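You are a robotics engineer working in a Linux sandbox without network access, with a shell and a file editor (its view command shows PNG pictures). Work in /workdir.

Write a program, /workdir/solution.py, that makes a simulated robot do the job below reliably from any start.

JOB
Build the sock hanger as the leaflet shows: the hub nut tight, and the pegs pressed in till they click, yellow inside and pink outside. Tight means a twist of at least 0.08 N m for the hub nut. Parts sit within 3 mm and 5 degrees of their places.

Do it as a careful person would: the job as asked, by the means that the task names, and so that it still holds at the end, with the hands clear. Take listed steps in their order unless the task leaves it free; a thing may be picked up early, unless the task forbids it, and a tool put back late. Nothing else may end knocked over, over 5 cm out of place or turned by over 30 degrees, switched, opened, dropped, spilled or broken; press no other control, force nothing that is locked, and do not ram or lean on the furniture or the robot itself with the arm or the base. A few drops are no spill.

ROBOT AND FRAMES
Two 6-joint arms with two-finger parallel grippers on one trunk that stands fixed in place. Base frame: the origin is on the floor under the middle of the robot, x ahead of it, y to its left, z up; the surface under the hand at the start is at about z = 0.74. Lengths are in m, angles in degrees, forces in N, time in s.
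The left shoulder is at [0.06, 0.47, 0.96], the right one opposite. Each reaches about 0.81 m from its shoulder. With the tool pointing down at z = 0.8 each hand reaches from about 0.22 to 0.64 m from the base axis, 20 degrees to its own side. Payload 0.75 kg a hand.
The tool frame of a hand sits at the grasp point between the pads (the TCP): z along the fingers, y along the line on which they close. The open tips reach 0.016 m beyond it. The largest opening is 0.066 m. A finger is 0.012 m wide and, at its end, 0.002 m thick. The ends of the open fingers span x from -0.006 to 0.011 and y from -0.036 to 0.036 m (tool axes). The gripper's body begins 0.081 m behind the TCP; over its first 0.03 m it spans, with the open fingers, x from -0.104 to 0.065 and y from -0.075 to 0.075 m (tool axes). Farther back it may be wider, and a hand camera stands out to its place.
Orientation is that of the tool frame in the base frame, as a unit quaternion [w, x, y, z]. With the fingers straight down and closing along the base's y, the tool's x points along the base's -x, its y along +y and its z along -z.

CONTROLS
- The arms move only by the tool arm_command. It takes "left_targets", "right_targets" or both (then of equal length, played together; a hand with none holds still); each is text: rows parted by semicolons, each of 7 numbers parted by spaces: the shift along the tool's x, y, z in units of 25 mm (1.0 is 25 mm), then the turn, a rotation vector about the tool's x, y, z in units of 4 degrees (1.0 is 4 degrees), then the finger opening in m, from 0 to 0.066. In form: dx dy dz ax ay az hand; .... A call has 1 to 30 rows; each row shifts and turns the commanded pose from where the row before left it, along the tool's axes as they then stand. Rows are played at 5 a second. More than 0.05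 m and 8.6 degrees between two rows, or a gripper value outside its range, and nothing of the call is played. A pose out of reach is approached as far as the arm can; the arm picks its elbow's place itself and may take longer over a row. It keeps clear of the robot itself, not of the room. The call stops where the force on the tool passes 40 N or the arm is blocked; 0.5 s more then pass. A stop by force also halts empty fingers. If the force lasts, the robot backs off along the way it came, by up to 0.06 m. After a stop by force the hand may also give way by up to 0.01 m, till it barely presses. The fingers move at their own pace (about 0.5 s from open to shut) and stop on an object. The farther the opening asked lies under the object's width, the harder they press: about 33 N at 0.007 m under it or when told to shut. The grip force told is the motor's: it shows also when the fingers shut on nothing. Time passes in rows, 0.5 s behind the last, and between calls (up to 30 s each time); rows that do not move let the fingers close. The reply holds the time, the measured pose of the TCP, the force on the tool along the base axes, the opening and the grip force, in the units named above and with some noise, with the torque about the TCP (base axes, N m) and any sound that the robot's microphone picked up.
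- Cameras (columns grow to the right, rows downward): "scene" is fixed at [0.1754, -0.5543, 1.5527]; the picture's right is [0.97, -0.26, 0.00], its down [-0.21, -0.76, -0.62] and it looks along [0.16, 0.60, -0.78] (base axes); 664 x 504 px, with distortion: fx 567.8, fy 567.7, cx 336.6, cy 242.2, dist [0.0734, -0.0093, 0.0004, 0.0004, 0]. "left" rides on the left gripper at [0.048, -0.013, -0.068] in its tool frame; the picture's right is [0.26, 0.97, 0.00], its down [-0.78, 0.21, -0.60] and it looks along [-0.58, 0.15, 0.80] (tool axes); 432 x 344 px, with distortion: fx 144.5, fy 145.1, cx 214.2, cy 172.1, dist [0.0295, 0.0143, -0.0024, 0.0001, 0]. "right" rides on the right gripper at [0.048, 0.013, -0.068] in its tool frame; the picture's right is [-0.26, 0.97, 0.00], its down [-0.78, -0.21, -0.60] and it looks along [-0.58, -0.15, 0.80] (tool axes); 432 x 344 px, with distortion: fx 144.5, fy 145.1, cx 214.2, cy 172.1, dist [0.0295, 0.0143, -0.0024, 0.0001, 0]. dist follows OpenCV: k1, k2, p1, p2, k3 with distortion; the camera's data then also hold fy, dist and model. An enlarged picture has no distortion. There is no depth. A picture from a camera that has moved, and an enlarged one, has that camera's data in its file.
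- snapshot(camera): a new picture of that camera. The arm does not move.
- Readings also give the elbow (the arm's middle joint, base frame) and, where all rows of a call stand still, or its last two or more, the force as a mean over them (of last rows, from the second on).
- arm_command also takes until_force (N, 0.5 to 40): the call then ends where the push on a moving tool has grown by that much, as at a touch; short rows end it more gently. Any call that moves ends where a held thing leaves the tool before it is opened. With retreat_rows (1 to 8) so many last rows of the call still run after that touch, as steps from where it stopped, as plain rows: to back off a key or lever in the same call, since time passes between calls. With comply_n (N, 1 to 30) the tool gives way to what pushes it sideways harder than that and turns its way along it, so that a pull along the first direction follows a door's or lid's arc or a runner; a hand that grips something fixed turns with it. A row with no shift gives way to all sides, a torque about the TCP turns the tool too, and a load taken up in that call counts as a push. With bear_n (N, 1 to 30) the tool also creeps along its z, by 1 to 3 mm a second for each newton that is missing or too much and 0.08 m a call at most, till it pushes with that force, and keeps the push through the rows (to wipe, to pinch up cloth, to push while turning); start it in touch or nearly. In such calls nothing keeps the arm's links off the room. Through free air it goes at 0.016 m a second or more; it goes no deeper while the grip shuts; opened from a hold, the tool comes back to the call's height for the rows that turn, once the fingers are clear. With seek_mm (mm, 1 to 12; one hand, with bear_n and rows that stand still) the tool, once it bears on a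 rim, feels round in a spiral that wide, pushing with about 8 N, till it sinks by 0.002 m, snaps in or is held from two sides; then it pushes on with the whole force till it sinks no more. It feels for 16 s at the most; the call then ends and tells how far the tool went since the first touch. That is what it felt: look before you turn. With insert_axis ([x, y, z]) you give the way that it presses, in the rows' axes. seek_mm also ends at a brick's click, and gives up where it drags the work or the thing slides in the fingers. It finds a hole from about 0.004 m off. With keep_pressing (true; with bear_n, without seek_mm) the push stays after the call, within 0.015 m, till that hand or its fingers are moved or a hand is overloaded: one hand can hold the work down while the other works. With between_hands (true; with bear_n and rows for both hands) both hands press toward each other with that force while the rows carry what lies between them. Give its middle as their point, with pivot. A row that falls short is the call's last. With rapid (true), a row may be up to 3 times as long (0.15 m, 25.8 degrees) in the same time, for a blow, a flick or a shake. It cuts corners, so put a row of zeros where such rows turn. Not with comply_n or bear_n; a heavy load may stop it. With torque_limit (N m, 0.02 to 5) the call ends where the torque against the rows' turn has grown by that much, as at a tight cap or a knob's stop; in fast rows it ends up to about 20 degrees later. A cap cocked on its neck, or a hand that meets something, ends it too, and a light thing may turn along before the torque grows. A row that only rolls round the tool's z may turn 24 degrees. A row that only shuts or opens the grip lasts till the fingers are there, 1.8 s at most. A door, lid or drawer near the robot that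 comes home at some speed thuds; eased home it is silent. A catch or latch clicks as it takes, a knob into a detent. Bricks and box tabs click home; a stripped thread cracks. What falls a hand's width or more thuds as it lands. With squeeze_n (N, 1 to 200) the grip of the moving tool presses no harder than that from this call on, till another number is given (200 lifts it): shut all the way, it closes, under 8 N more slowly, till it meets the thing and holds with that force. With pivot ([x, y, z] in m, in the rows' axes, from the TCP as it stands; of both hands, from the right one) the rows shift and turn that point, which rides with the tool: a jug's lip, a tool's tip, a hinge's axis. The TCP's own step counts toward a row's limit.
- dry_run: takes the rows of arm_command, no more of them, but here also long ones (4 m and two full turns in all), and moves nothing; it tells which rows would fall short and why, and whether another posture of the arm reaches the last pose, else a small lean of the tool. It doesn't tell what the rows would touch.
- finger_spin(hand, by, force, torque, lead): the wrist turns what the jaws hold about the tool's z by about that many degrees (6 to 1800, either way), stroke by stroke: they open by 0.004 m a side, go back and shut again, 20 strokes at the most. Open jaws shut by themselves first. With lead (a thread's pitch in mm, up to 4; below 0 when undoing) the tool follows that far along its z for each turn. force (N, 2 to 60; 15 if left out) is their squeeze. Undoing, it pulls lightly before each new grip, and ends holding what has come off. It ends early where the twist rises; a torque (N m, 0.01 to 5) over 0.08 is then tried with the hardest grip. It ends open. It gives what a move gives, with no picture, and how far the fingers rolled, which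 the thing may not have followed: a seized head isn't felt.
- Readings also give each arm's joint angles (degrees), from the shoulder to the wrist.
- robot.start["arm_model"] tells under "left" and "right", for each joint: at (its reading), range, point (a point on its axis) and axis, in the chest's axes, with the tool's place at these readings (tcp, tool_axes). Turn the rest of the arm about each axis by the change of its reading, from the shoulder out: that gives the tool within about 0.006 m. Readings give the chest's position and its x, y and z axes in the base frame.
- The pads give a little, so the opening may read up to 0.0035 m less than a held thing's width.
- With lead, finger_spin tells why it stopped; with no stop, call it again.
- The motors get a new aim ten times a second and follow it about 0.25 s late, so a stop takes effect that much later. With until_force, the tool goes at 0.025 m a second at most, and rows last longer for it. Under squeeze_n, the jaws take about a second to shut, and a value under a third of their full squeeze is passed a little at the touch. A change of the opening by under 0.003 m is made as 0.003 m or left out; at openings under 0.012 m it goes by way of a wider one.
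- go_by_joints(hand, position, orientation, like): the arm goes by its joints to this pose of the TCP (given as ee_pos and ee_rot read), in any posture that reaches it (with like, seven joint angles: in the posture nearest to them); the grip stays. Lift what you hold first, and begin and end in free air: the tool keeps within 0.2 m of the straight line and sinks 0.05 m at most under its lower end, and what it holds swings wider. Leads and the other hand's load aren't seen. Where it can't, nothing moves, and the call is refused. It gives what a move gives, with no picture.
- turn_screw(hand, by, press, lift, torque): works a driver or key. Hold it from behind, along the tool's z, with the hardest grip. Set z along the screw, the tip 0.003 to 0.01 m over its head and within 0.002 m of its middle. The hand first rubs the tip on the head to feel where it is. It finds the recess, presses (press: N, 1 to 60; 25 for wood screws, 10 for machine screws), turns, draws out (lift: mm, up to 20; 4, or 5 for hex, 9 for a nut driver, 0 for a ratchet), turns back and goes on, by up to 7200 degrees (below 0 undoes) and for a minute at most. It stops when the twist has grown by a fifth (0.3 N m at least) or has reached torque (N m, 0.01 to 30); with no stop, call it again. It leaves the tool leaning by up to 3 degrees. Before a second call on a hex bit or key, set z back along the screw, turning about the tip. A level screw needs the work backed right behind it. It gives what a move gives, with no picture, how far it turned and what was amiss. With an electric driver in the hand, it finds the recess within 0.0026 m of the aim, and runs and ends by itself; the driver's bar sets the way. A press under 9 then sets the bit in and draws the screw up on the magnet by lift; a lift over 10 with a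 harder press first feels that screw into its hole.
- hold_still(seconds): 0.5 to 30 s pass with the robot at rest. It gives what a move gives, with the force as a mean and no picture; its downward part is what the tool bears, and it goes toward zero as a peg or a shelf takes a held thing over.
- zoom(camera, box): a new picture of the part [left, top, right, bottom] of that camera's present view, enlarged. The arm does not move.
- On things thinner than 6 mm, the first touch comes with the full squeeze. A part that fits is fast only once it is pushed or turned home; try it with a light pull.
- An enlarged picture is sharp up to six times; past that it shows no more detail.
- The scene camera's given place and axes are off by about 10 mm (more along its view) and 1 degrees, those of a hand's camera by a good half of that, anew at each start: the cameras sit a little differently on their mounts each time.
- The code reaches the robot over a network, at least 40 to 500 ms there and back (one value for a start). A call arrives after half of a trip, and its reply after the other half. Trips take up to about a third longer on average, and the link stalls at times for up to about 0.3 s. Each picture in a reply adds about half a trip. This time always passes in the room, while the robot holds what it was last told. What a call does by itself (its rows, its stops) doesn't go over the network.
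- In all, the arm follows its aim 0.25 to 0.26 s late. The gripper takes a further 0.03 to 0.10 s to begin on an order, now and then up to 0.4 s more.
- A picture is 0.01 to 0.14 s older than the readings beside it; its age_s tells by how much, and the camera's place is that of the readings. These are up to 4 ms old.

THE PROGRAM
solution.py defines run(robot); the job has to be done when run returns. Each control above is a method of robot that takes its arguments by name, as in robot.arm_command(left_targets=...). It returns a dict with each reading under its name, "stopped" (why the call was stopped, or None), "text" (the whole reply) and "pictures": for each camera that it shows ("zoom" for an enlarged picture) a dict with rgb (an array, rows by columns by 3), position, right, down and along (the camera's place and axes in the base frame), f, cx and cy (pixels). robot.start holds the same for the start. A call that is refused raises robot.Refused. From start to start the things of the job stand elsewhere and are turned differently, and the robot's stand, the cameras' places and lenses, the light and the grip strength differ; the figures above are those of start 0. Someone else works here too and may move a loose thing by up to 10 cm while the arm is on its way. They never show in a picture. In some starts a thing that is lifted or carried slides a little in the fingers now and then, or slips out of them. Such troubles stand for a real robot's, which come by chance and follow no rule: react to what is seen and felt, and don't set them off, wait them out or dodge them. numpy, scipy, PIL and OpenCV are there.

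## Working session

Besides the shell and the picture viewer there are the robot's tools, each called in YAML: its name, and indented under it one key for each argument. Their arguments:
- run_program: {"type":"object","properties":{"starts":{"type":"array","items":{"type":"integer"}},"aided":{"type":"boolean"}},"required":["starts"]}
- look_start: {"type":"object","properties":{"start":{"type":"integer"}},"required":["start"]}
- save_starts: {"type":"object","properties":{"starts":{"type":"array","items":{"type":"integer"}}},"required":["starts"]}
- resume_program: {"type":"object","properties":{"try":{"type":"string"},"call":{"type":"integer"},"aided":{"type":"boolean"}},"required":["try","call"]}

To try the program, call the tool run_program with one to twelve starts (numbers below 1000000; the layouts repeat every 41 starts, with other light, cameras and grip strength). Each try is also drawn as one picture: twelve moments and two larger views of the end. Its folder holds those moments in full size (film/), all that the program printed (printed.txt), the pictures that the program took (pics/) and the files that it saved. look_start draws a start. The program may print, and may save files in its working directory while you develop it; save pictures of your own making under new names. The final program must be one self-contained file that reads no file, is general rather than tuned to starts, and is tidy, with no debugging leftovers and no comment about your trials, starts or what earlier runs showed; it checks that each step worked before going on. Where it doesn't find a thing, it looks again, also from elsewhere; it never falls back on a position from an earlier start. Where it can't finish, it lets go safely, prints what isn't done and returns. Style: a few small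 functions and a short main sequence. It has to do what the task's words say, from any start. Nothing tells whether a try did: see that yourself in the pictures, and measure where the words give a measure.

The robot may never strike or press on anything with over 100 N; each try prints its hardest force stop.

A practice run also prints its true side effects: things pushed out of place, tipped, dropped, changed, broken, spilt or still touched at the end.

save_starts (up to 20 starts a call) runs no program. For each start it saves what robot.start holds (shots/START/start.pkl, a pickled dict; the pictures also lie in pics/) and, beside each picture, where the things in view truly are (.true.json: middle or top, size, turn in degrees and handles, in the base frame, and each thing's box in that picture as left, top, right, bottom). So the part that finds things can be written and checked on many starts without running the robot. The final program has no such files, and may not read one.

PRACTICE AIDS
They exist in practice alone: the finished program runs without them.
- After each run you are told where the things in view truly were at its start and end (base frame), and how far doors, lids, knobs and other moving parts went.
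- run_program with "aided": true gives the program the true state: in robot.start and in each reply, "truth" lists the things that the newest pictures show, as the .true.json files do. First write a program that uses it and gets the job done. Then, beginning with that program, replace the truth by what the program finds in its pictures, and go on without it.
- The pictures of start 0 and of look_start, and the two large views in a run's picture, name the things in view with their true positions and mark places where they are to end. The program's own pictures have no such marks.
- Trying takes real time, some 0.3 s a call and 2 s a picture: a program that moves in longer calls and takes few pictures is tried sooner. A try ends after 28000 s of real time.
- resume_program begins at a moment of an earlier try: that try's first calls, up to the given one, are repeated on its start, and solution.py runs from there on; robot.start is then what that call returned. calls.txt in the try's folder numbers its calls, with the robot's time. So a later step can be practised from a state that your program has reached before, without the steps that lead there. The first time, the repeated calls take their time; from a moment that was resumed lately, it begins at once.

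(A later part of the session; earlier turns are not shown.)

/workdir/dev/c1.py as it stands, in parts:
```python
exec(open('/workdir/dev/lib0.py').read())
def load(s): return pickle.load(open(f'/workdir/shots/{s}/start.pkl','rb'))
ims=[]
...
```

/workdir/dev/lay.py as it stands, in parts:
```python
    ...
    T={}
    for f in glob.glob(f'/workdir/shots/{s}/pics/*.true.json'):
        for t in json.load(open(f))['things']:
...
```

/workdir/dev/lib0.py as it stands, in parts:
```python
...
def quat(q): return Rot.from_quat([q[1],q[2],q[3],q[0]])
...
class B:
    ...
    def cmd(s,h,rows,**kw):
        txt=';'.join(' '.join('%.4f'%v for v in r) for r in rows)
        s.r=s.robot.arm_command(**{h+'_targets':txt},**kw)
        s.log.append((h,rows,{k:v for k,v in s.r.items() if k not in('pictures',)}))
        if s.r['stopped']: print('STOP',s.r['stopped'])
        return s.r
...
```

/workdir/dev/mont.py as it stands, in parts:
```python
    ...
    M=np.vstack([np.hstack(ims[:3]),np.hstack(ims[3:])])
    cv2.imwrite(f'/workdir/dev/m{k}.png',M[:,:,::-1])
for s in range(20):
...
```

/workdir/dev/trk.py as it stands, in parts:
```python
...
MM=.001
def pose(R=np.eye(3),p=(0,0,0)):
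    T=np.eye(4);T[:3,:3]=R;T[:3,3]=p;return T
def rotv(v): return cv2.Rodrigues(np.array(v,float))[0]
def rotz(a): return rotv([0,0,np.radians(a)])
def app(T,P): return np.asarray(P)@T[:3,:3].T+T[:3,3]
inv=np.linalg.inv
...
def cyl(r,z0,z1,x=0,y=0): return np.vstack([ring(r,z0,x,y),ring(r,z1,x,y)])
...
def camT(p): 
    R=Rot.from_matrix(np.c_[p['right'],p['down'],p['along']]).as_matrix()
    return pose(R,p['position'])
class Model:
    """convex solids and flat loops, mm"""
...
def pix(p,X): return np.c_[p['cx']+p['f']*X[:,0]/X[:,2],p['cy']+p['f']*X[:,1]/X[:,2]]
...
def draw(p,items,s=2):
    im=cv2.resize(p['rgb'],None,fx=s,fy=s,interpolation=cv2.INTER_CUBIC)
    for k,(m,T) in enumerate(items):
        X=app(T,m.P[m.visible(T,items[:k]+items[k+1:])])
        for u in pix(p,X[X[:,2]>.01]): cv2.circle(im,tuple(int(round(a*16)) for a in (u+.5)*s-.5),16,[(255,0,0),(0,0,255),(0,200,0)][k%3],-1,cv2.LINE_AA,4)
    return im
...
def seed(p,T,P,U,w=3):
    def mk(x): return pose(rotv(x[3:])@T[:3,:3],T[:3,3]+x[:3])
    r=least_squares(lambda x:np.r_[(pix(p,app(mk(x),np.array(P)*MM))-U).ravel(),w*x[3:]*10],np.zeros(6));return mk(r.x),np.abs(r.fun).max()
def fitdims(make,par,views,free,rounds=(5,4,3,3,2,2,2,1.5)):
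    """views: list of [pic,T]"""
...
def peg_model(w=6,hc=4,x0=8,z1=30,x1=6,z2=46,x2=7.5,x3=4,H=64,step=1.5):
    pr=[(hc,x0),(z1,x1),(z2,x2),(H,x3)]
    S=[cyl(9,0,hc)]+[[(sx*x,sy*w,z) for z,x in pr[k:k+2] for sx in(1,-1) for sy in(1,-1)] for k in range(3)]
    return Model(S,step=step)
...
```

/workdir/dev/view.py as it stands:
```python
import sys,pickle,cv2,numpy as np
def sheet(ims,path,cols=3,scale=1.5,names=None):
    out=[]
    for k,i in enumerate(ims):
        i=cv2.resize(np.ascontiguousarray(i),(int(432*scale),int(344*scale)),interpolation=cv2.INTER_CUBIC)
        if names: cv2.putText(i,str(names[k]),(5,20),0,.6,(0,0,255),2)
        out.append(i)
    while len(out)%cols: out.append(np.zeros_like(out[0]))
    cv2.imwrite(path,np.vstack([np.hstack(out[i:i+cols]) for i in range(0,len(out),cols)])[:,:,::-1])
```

View /workdir/dev/a.png

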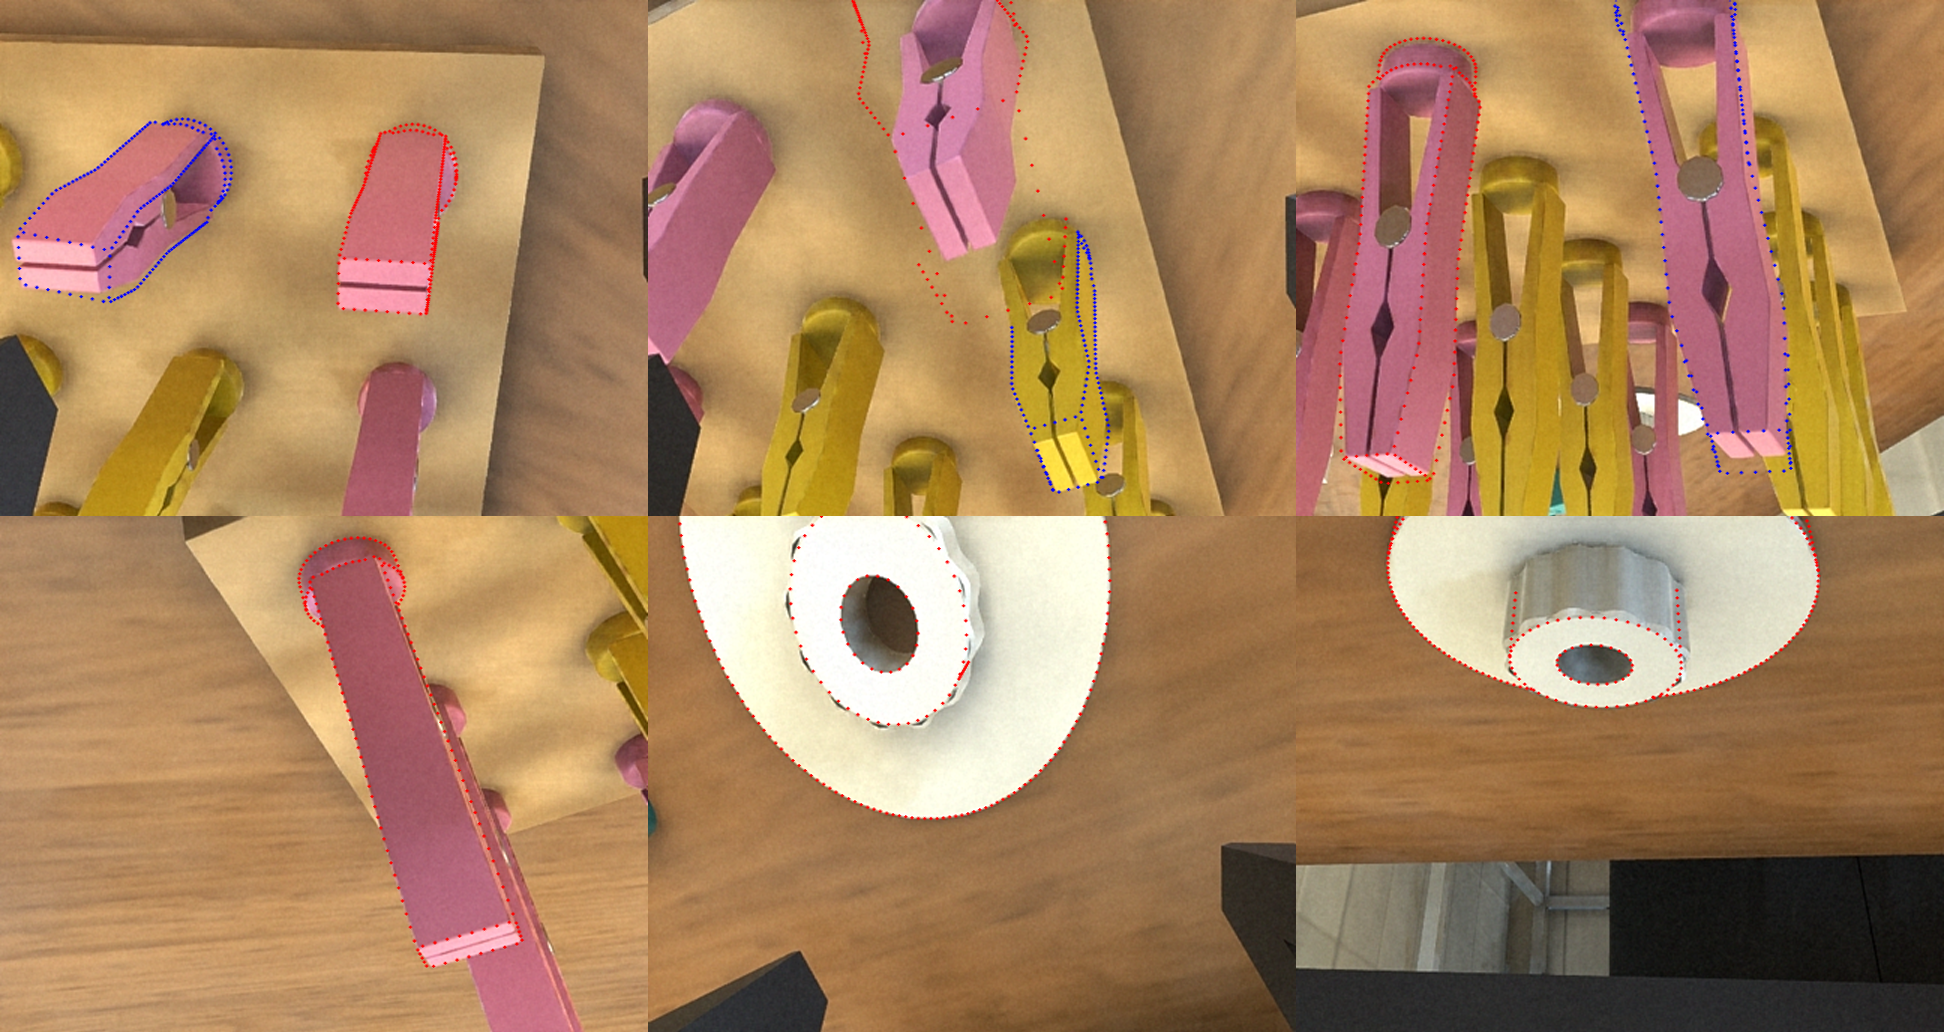

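```bash
cd /workdir; cat > dev/v.py <<'E'
exec(open('/workdir/dev/view.py').read()); exec(open('/workdir/dev/trk.py').read())
S=pickle.load(open('/workdir/runs/007_start16/S.pkl','rb'));S6=pickle.load(open('/workdir/runs/006_start16/S.pkl','rb'))
ims=[];V=[]
pts=[('peg1',(0,0),[(338,259),(433,260),(429,314),(337,309),(415,165)]),('peg1',(0,0),[(15,241),(95,249),(98,293),(20,285),(186,165)]),
('peg4',(648,0),[(908,172),(958,156),(997,243),(950,258),(955,20)]),('peg4',(648,0),[(1034,441),(1074,432),(1098,483),(1058,491),(1043,268)]),
('peg5',(1296,0),[(1344,458),(1390,454),(1432,474),(1386,478),(1428,83)]),('peg5',(1296,0),[(1708,431),(1777,431),(1789,454),(1722,457),(1684,15)]),('peg6',(0,516),[(417,946),(513,922),(522,941),(427,966),(352,596)])]
for n,o,U in pts:
    p=S[n][1];T=inv(camT(p))@pose(rotv([-.1,-.03,0])@rotz(28),[.38,-.29,.756]);U=(np.array(U)-o+.5)/1.5-.5
    C=np.array([(3.7,6,63),(3.7,-6,63),(-3.7,-6,63),(-3.7,6,63)])
    T,e=min((seed(p,T,[*np.roll(C[::d],k,0),(0,0,5)],U,5) for k in range(4) for d in(1,-1)),key=lambda a:a[1]);V.append([p,T]);print(e)
par=dict(w=6,hc=5,x0=8,z1=32,x1=5.5,z2=46,x2=7,x3=3.7,H=63)
par=fitdims(peg_model,par,V,[k for k in par],(6,5,5,4,4,3,3,2,2,2,1.5));m=peg_model(**par)
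for p,T in V: W=camT(p)@T;print(W[:3,2:].T.ravel(),np.degrees(np.arctan2(W[1,0],W[0,0])).round(1))
for n in('peg1','peg4','peg5','peg6'): ims.append(draw(S[n][1],[(m,T) for p,T in V if p is S[n][1]],1.5))
pickle.dump(V,open('/workdir/dev/Vpeg.pkl','wb'))
sheet(ims,'/workdir/dev/a.png',2,1.5)
# fingers: hand-picked corners (front inner corner, back inner corner) from the sheet
from scipy.optimize import least_squares
exec(open('/workdir/dev/lib0.py').read())
F={'fl66':(0,0,[(71,134),(69,169),(323,193),(308,223)]),'fl40':(432,0,[(556,147),(552,178),(708,183),(696,212)]),'fr66':(0,344,[(69,491),(90,527),(385,411),(385,459)]),'fr40':(432,344,[(556,477),(575,516),(748,429),(752,473)])}
def res(x):
    o=[]
    for n,(a,b,U) in F.items():
        h='left' if n[1]=='l' else 'right';p=S6[n][1];r=S6[n][2];Tt=pose(quat(r[h+'_ee_rot']).as_matrix(),r[h+'_ee_pos']);T=inv(camT(p))@Tt;g=r[h+'_finger_gap']/2
        X=np.array([(x[6],-g,.016),(-x[6],-g,.016),(x[6],g,.016),(-x[6],g,.016)])+(x[:3] if h=='left' else x[3:6])
        o.append((pix(p,app(T,X))-(np.array(U)-[a,b])).ravel())
    return np.concatenate(o)
r=least_squares(res,[0,0,0,0,0,0,.006]);print(r.x*1000,r.fun.round(1))
E
time python3 dev/v.py
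```

```text
5.018147704023985
4.027116318323981
6.249964635656431
4.049059000247155
4.662899516291958
3.1439105949420627
2.012125537350528
{'w': 6.02, 'hc': 4.85, 'x0': 8.91, 'z1': 32.91, 'x1': 6.1, 'z2': 49.06, 'x2': 6.5, 'x3': 3.52, 'H': 62.59} inl 0.81 0.26
[-0.0482  0.1543  0.9868  0.4569 -0.267   0.7607] 33.9
[-0.0544  0.1588  0.9858  0.4308 -0.2296  0.7528] 34.8
[-0.0325  0.1576  0.987   0.3638 -0.3296  0.7615] 35.9
[-0.0333  0.1573  0.987   0.3371 -0.2929  0.7557] 34.9
[ 0.0012  0.1257  0.9921  0.3856 -0.2916  0.7499] 36.0
[ 0.0005  0.1431  0.9897  0.3496 -0.3289  0.7568] 33.1
[-0.0351  0.1003  0.9943  0.339  -0.301   0.7588] 32.0
[-6.1616  1.3089  2.8381 12.1513  2.2419 -8.0406  4.9124] [-0.8  1.7 -1.2  0.6 -0.5  0.1 -0.6 -2.   1.4  0.  -0.1  1.7  1.4 -1.1  0.3 -1.2 -0.4  0.5 -0.5  1.5 -1.   0.4  0.4 -0.4  1.3 -0.5  0.  -0.8 -0.8 -0.7  1.2  0.2]
real	0m4.616s
user	0m5.669s
sys	0m0.133s
```

View /workdir/dev/a.png

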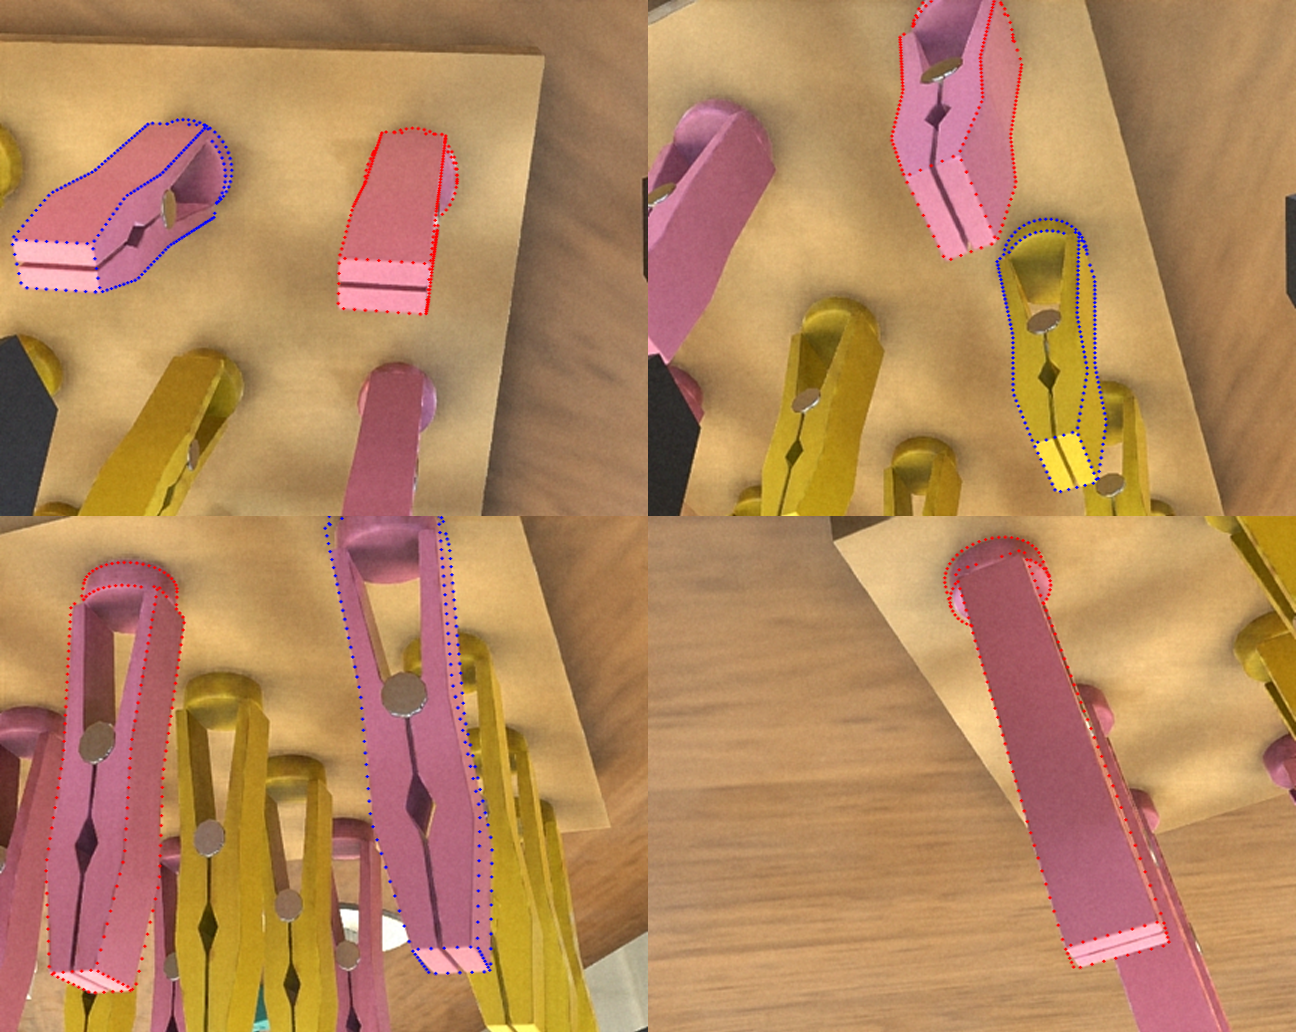

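```bash
cd /workdir; cat >> dev/trk.py <<'E'
def peg_model(w=6,rc=8,hc=4,x0=8,z1=30,x1=6,z2=46,x2=7.5,x3=4,H=64,step=1.5):
    pr=[(hc,x0),(z1,x1),(z2,x2),(H,x3)]
    S=[cyl(rc,0,hc)]+[[(sx*x,sy*w,z) for z,x in pr[k:k+2] for sx in(1,-1) for sy in(1,-1)] for k in range(3)]
    return Model(S,step=step)
def finger_solids(g,xf=4.9,t=2,sf=.3,sb=.3,so=.3,sf2=0,L=30):
    return [[(x,s*(g/2+y),-d) for d in(0,L) for y,e in((0,0),(t+so*d,sf2*d)) for x in(xf+sf*d+e,-xf-sb*d)] for s in(1,-1)]
E
cat > dev/v.py <<'E'
exec(open('/workdir/dev/view.py').read()); exec(open('/workdir/dev/trk.py').read());exec(open('/workdir/dev/lib0.py').read())
S=pickle.load(open('/workdir/runs/007_start16/S.pkl','rb'));S6=pickle.load(open('/workdir/runs/006_start16/S.pkl','rb'))
ims=[];V=pickle.load(open('/workdir/dev/Vpeg.pkl','rb'))
par=dict(w=6,rc=8,hc=5,x0=8,z1=32,x1=6,z2=49,x2=6.5,x3=3.5,H=62.6)
par=fitdims(peg_model,par,V,[k for k in par if k!='w'],(6,5,5,4,4,3,3,2,2,2,1.5));m=peg_model(**par)
for p,T in V: W=camT(p)@T;print(W[:3,2:].T.ravel(),np.degrees(np.arctan2(W[1,0],W[0,0])).round(1))
for a,b in((0,1),(2,3),(4,5)): print(np.linalg.norm(V[a][1][:3,3]-V[b][1][:3,3]))
ims.append(draw(V[4][0],[(m,V[4][1]),(m,V[5][1])],1.5))
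pickle.dump(V,open('/workdir/dev/Vpeg.pkl','wb'))
# fingers by silhouette overlap
names=['fl66','fl40','fl20','fr66','fr40','fr20','fr0','fl0']
D={}
for n in names:
    h='left' if n[1]=='l' else 'right';p=S6[n][1];r=S6[n][2];Tt=pose(quat(r[h+'_ee_rot']).as_matrix(),r[h+'_ee_pos'])
    mk=(p['rgb'].max(2)<105)&(p['rgb'][...,1]<p['rgb'][...,0]*1.2+5);mk=cv2.morphologyEx(mk.astype(np.uint8),cv2.MORPH_OPEN,np.ones((3,3),np.uint8))
    c=np.vstack([k[:,0] for k in cv2.findContours(mk,cv2.RETR_EXTERNAL,cv2.CHAIN_APPROX_NONE)[0] if len(k)>100]);c=c[(c>2).all(1)&(c[:,0]<428)&(c[:,1]<340)]
    D[n]=(p,inv(camT(p))@Tt,r[h+'_finger_gap']*1000,c,h)
def polys(x,n,L):
    p,T,g,c,h=D[n];o=(x[:3] if h=='left' else x[3:6])+[0,0,16]
    return [pix(p,app(T,(np.array(s)+o)*MM)) for s in finger_solids(g,*x[6:],L=L)]
x=np.array([-6.2,1.3,2.8,12.2,2.2,-8,4.9,1.5,.3,.3,.3,0])
sel={}
for n in names[:6]:
    tips=np.array([q.mean(0) for q in polys(x,n,.01)]);c=D[n][3];sel[n]=c[np.linalg.norm(c[:,None]-tips,axis=2).min(1)<85]
def res(x):
    o=[]
    for n in sel:
        d=[]
        for q in polys(x,n,45):
            e=ConvexHull(q).equations;d.append((sel[n]@e[:,:2].T+e[:,2]).max(1))
        o.append(np.min(d,0)+.5)
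    return np.concatenate(o)
r=least_squares(res,x,loss='soft_l1');x=r.x;print(x.round(3),np.abs(r.fun).mean())
for n in('fl66','fl20','fr66','fr40','fr0'):
    im=D[n][0]['rgb'].copy()
    for q in polys(x,n,45): cv2.polylines(im,[(q[ConvexHull(q).vertices]*16).round().astype(np.int32)],True,(255,0,0),1,cv2.LINE_AA,4)
    ims.append(im)
sheet(ims,'/workdir/dev/a.png',3,1.2)
E
time python3 dev/v.py
```

```text
{'w': 6.0, 'rc': 9.0, 'hc': 4.78, 'x0': 8.89, 'z1': 32.53, 'x1': 6.1, 'z2': 48.53, 'x2': 6.5, 'x3': 3.51, 'H': 62.35} inl 0.85 0.23
[-0.0502  0.1519  0.9871  0.4568 -0.267   0.7603] 35.0
[-0.0541  0.1587  0.9858  0.4309 -0.2296  0.7533] 34.8
[-0.0325  0.157   0.9871  0.3638 -0.3296  0.7619] 36.0
[-0.0334  0.1569  0.987   0.3371 -0.2931  0.7563] 34.9
[ 0.0013  0.1251  0.9921  0.3856 -0.292   0.7503] 36.1
[ 0.0059  0.1323  0.9912  0.346  -0.3223  0.7546] 36.4
[-0.0397  0.0962  0.9946  0.3387 -0.3008  0.7593] 34.0
0.046058891204253945
0.0455801962662306
0.050024289839392756
[-5.823  0.816  3.004 12.138  2.245 -8.023  5.011  1.451 -0.374  0.151  0.416  0.572] 1.2548681441798109
real	0m5.946s
user	0m6.664s
sys	0m0.139s
```

View /workdir/dev/a.png

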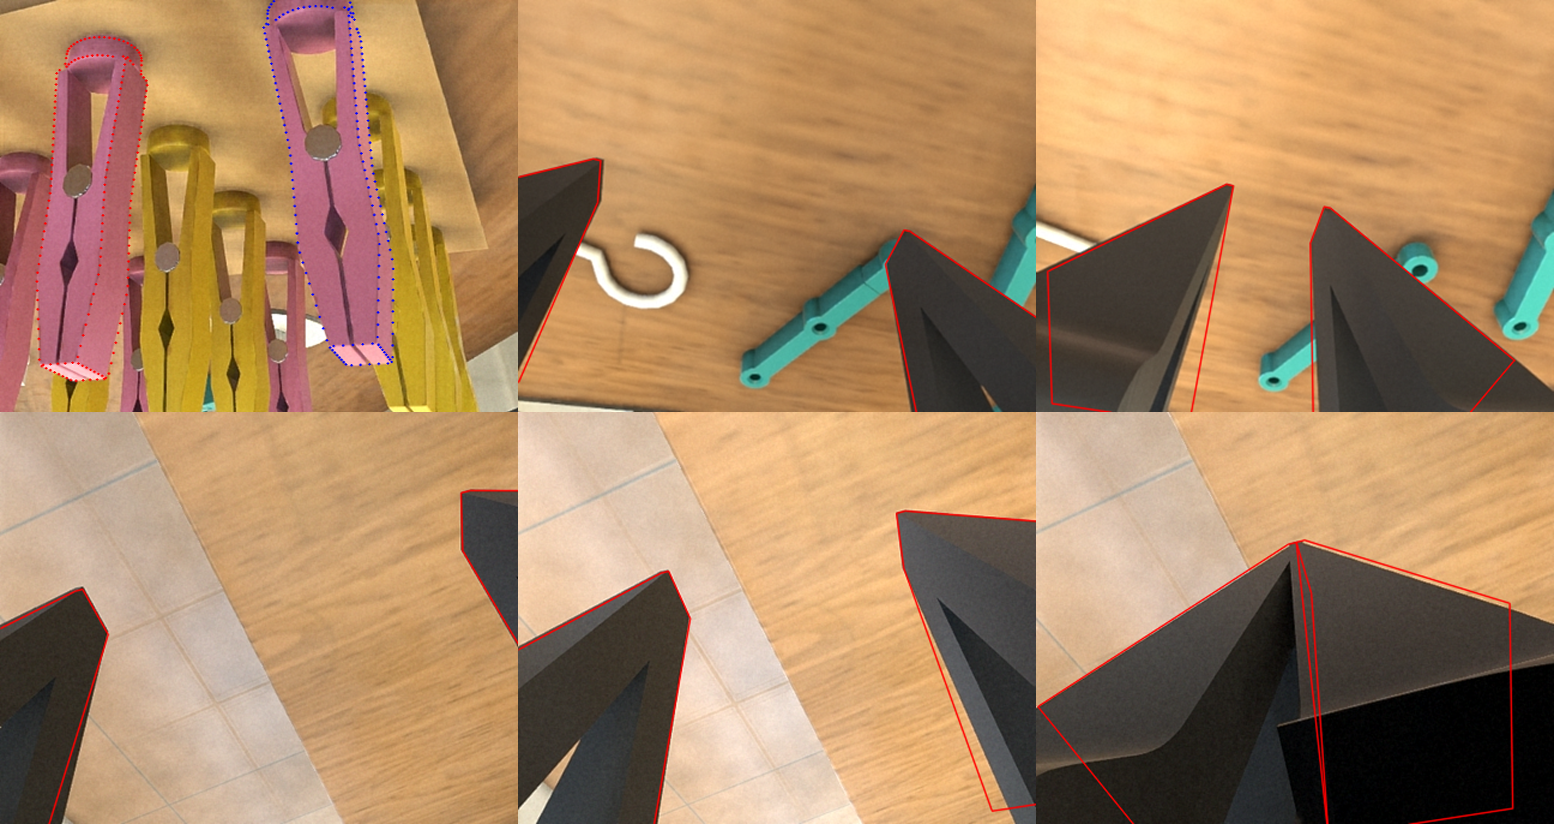

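```bash
cd /workdir; cat >> dev/trk.py <<'E'
def finger_solids(g,xf=4.9,t=2,sf=.3,sb=.3,so=.3,sfo=0.3,si=0,sib=0,L=30):
    return [[(x,s*(g/2+y),-d) for d in(0,L) for x,y in((xf+sf*d,si*d),(xf+sfo*d,t+so*d),(-xf-sb*d,sib*d),(-xf-sb*d,t+so*d))] for s in(1,-1)]
E
python3 - <<'E'
s=open('/workdir/dev/v.py').read()
i=s.index("ims=[];V=");j=s.index("# fingers by")
s=s[:i]+"ims=[]\n"+s[j:]
s=s.replace("4.9,1.5,.3,.3,.3,0])","4.9,1.5,.3,.3,.4,.3,.1,.1])").replace("names[:6]","names").replace("r=least_squares(res,x,loss='soft_l1')","x0=x.copy();r=least_squares(lambda x:np.r_[res(x),(x-x0)[8:]*3],x,loss='soft_l1')")
s=s.replace("for n in('fl66','fl20','fr66','fr40','fr0'):","for n in('fl66','fl20','fl0','fr66','fr40','fr0'):").replace("3,1.2)","3,1.0)")
open('/workdir/dev/v.py','w').write(s)
E
time python3 dev/v.py
```

```text
[-5.57   0.914  3.826 12.42   2.182 -8.019  5.103  0.     0.275  0.345  0.433  0.192  0.128  0.09 ] 0.7841722165864276
real	0m1.156s
user	0m1.599s
sys	0m0.102s
```

View /workdir/dev/a.png

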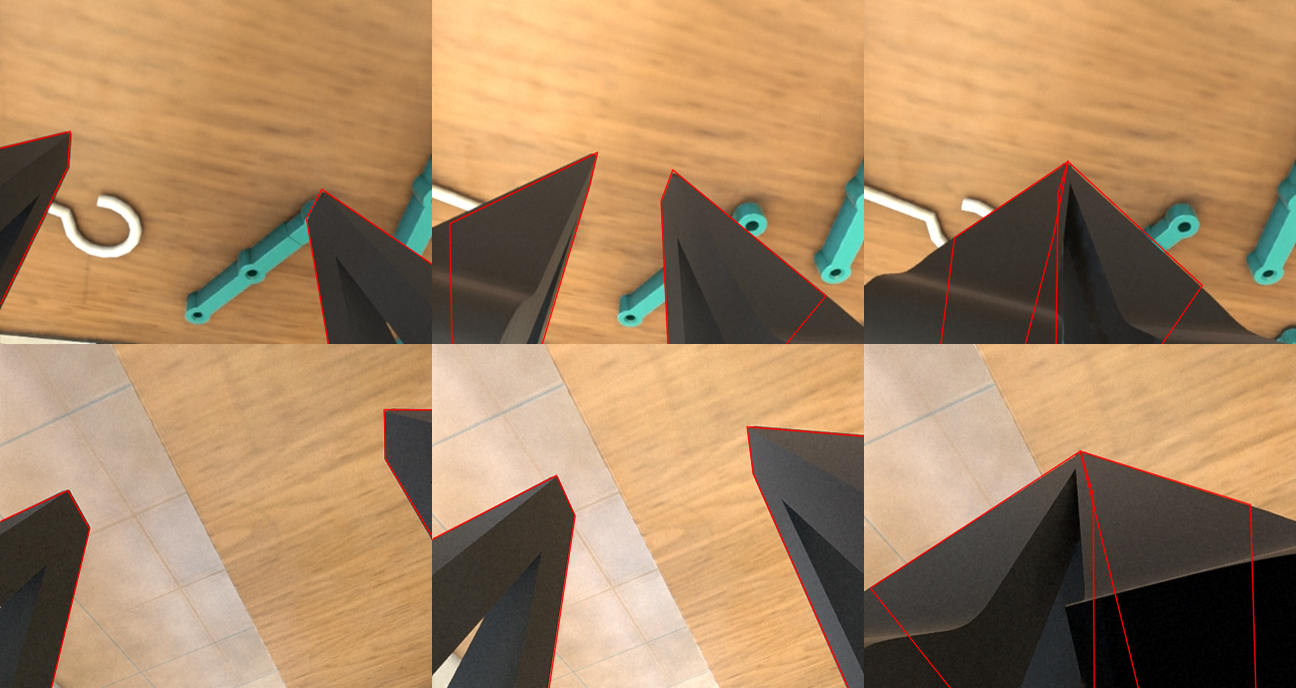

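```bash
cd /workdir; cat > dev/maps.py <<'E'
exec(open('/workdir/dev/trk.py').read())
import json,glob
def load(s): return pickle.load(open(f'/workdir/shots/{s}/start.pkl','rb'))
res=.003
xs=np.arange(.85,.12,-res);ys=np.arange(.66,-.56,-res)
def ortho(p,z=.745):
    Y,X=np.meshgrid(ys,xs);P=np.c_[X.ravel(),Y.ravel(),np.full(X.size,z)];C=app(inv(camT(p)),P)
    x,y=C[:,0]/C[:,2],C[:,1]/C[:,2];r=x*x+y*y;k=p['dist'];d=1+k[0]*r+k[1]*r*r
    u=(p['cx']+p['f']*x*d).reshape(X.shape).astype(np.float32);v=(p['cy']+p['f']*y*d).reshape(X.shape).astype(np.float32)
    return cv2.remap(p['rgb'],u,v,cv2.INTER_LINEAR)
def px(x,y): return (int((ys[0]-y)/res),int((xs[0]-x)/res))
ims=[]
for s in range(40):
    d=load(s);im=ortho(d['pictures']['scene'])
    T={}
    for f in glob.glob(f'/workdir/shots/{s}/pics/*.true.json'):
        for t in json.load(open(f))['things']: T[(t['name'],tuple(t['centre']))]=t
    for t in T.values():
        c=np.array(t['centre']);R=rotz(t['yaw'])
        if 'hub' in t['name']: c=c-R[:,1]*.0475;cv2.circle(im,px(*c[:2]),int(.147/res),(255,255,0),1);cv2.circle(im,px(*c[:2]),int(.043/res),(255,255,0),1)
        elif 'arm' in t['name']: cv2.line(im,px(*(c-R[:,0]*.06)[:2]),px(*(c+R[:,0]*.06)[:2]),(0,255,255),1)
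        else: cv2.circle(im,px(*c[:2]),2,(255,0,255),-1)
    for y in(.47,-.47): cv2.circle(im,px(.06,y),int(.6/res),(0,255,0),1)
    cv2.putText(im,str(s),(5,22),0,.8,(255,0,0),2);ims.append(im)
for k in range(2): cv2.imwrite(f'/workdir/dev/m{k}.png',np.vstack([np.hstack(ims[20*k+i:20*k+i+4]) for i in range(0,20,4)])[:,:,::-1])
E
python3 dev/maps.py
```

```text
(no output)
```

View /workdir/dev/m0.png

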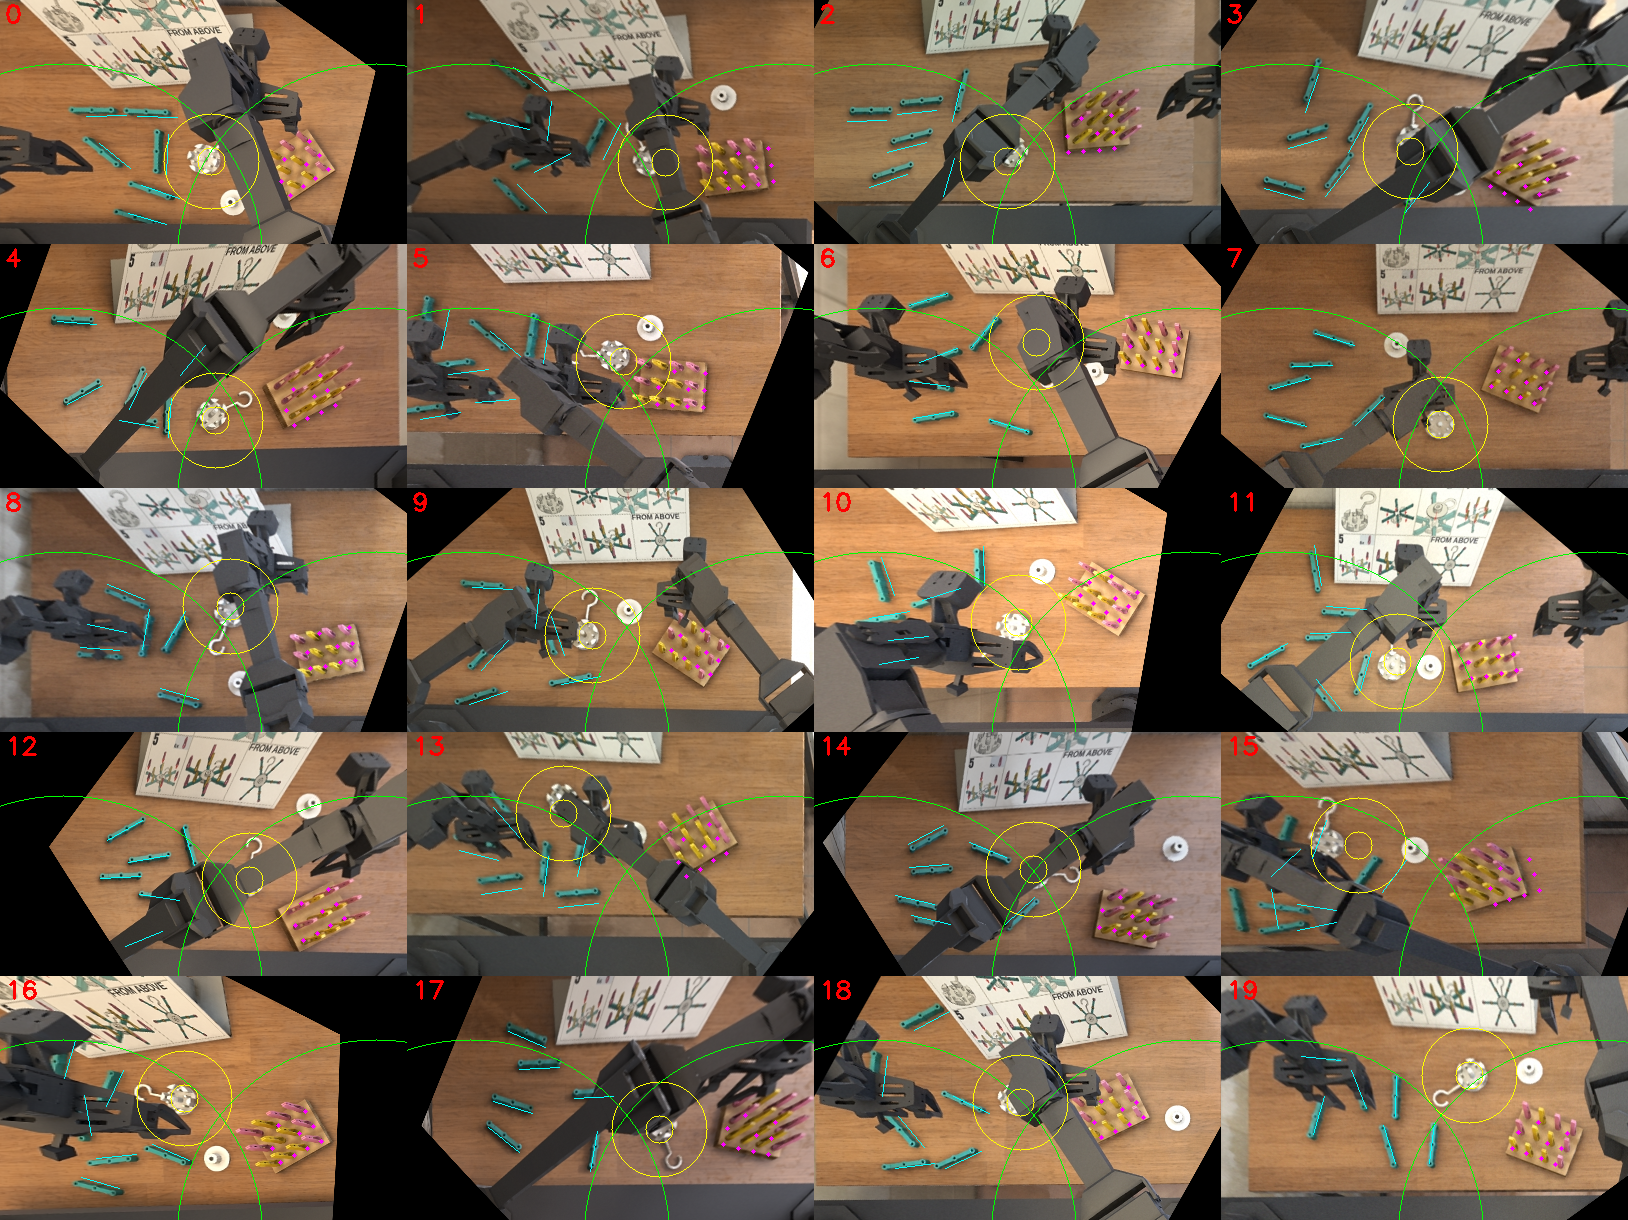

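View /workdir/dev/m1.png

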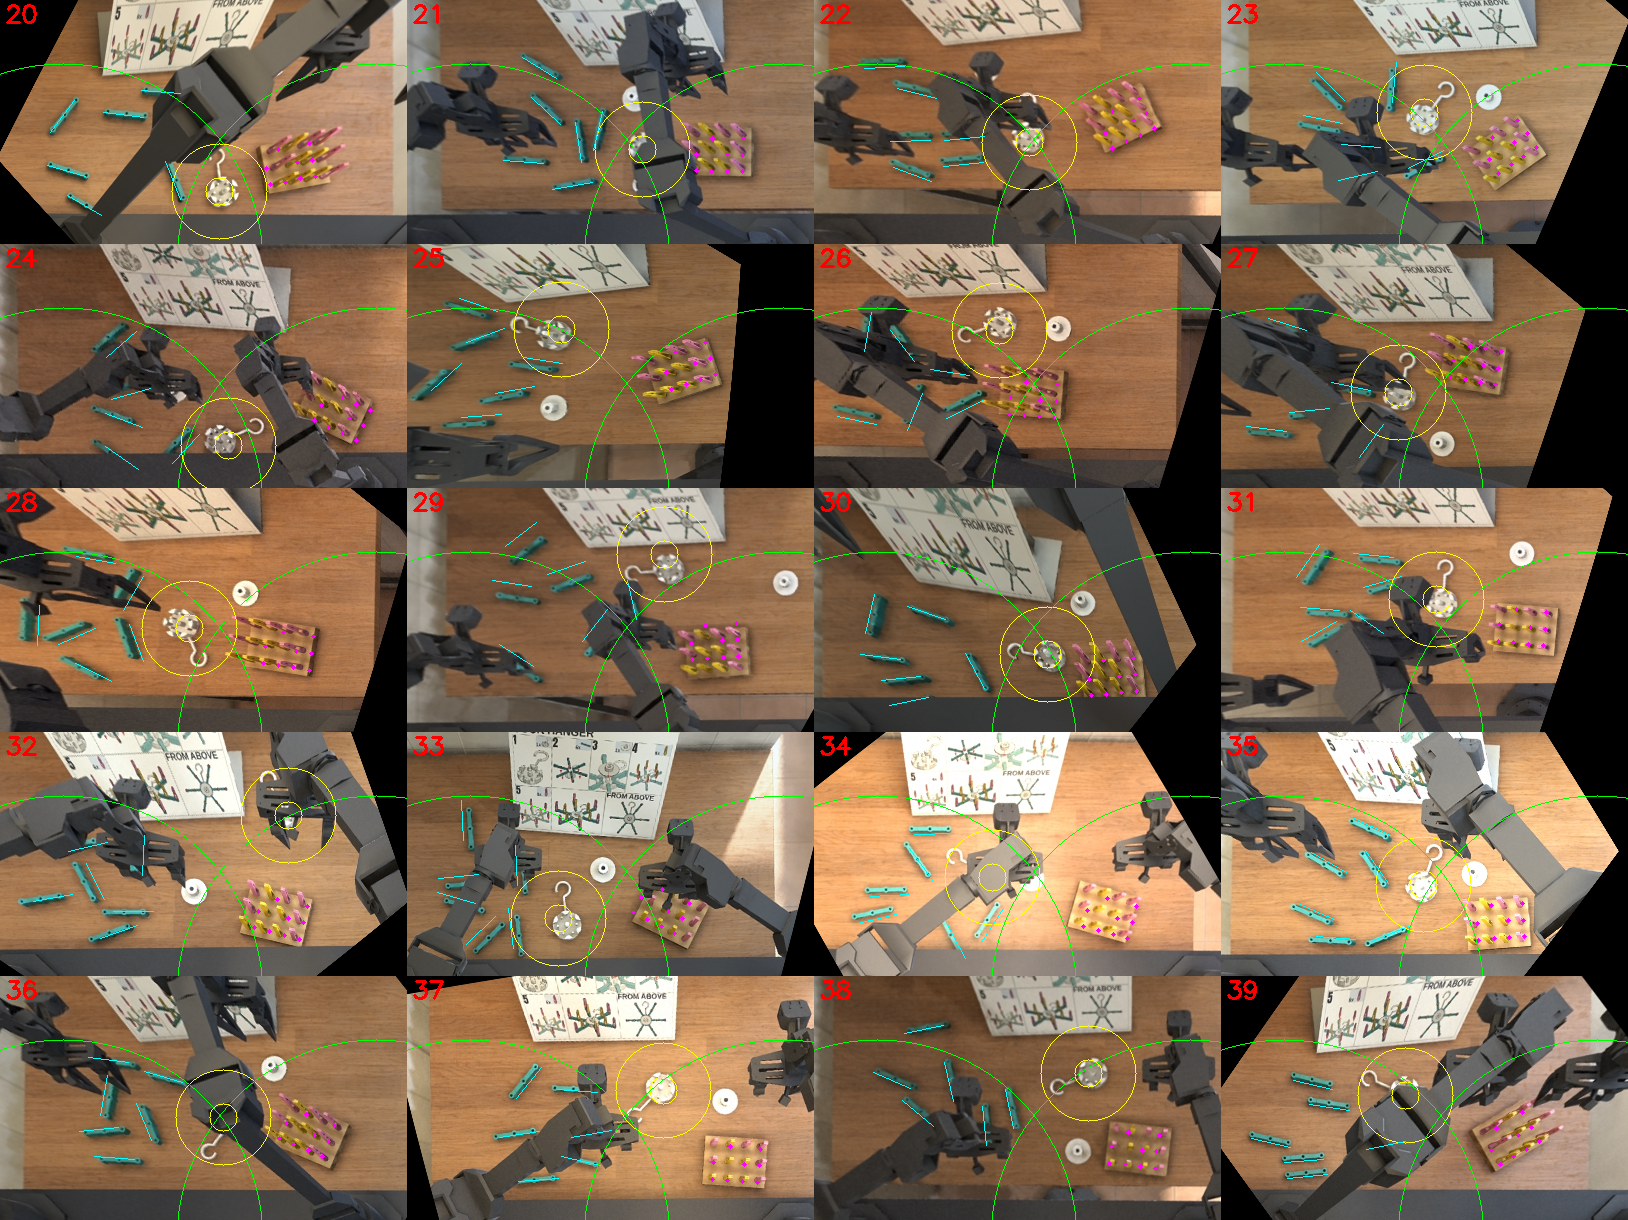

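```bash
cd /workdir; cat > dev/col.py <<'E'
exec(open('/workdir/dev/trk.py').read())
def load(s): return pickle.load(open(f'/workdir/shots/{s}/start.pkl','rb'))
Hs=np.zeros((300,300));Hr=np.zeros((300,300));W=[]
for s in range(40):
    for c,p in load(s)['pictures'].items():
        im=cv2.GaussianBlur(p['rgb'].astype(np.float32),(0,0),.7)+8;L=np.log(im);a=L[...,1]-L[...,0];b=L[...,2]-L[...,1];v=im.max(2)
        Y,X=np.meshgrid(np.arange(-.35,.45,.003),np.arange(.3,.6,.003));C=app(inv(camT(p)),np.c_[X.ravel(),Y.ravel(),np.full(X.size,.74)]);C=C[C[:,2]>.05];u=pix(p,C).astype(int)
        u=u[(u>=0).all(1)&(u[:,0]<im.shape[1])&(u[:,1]<im.shape[0])];aa,bb,vv=(k[u[:,1],u[:,0]] for k in(a,b,v));w=(aa+bb<-.4)&(vv>70)
        wa,wb=np.median(aa[w]),np.median(bb[w]);W.append((wa,wb,np.median(vv[w]),np.percentile(v,5)));ok=(vv>60)
        Hs+=np.histogram2d(bb[ok]-wb,aa[ok]-wa,300,[[-1.8,1.2],[-1,2]])[0];Hr+=np.histogram2d(bb[ok],aa[ok],300,[[-2.2,.8],[-1.3,1.7]])[0]
W=np.array(W);print(np.percentile(W,[0,5,50,95,100],axis=0))
im=np.hstack([cv2.resize(cv2.applyColorMap((np.log1p(H)/np.log1p(H).max()*255).astype(np.uint8),cv2.COLORMAP_JET),None,fx=2,fy=2) for H in(Hs,Hr)])
for k in np.arange(-1,2,.5):
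    x=int((k+1)*200);cv2.line(im,(x,0),(x,600),(255,255,255),1);cv2.putText(im,'a%.1f'%k,(x+2,12),0,.4,(255,255,255))
for k in np.arange(-1.5,1.2,.5):
    y=int((k+1.8)*200);cv2.line(im,(0,y),(600,y),(255,255,255),1);cv2.putText(im,'b%.1f'%k,(2,y-2),0,.4,(255,255,255))
cv2.imwrite('/workdir/dev/a.png',im)
E
python3 dev/col.py
```

```text
[[ -0.4532  -0.4704 127.2593  30.3635]
 [ -0.3665  -0.4284 133.5519  34.4021]
 [ -0.2969  -0.3562 170.121   48.0103]
 [ -0.2477  -0.2917 221.1244  68.711 ]
 [ -0.2197  -0.2578 260.0214 104.0994]]
```

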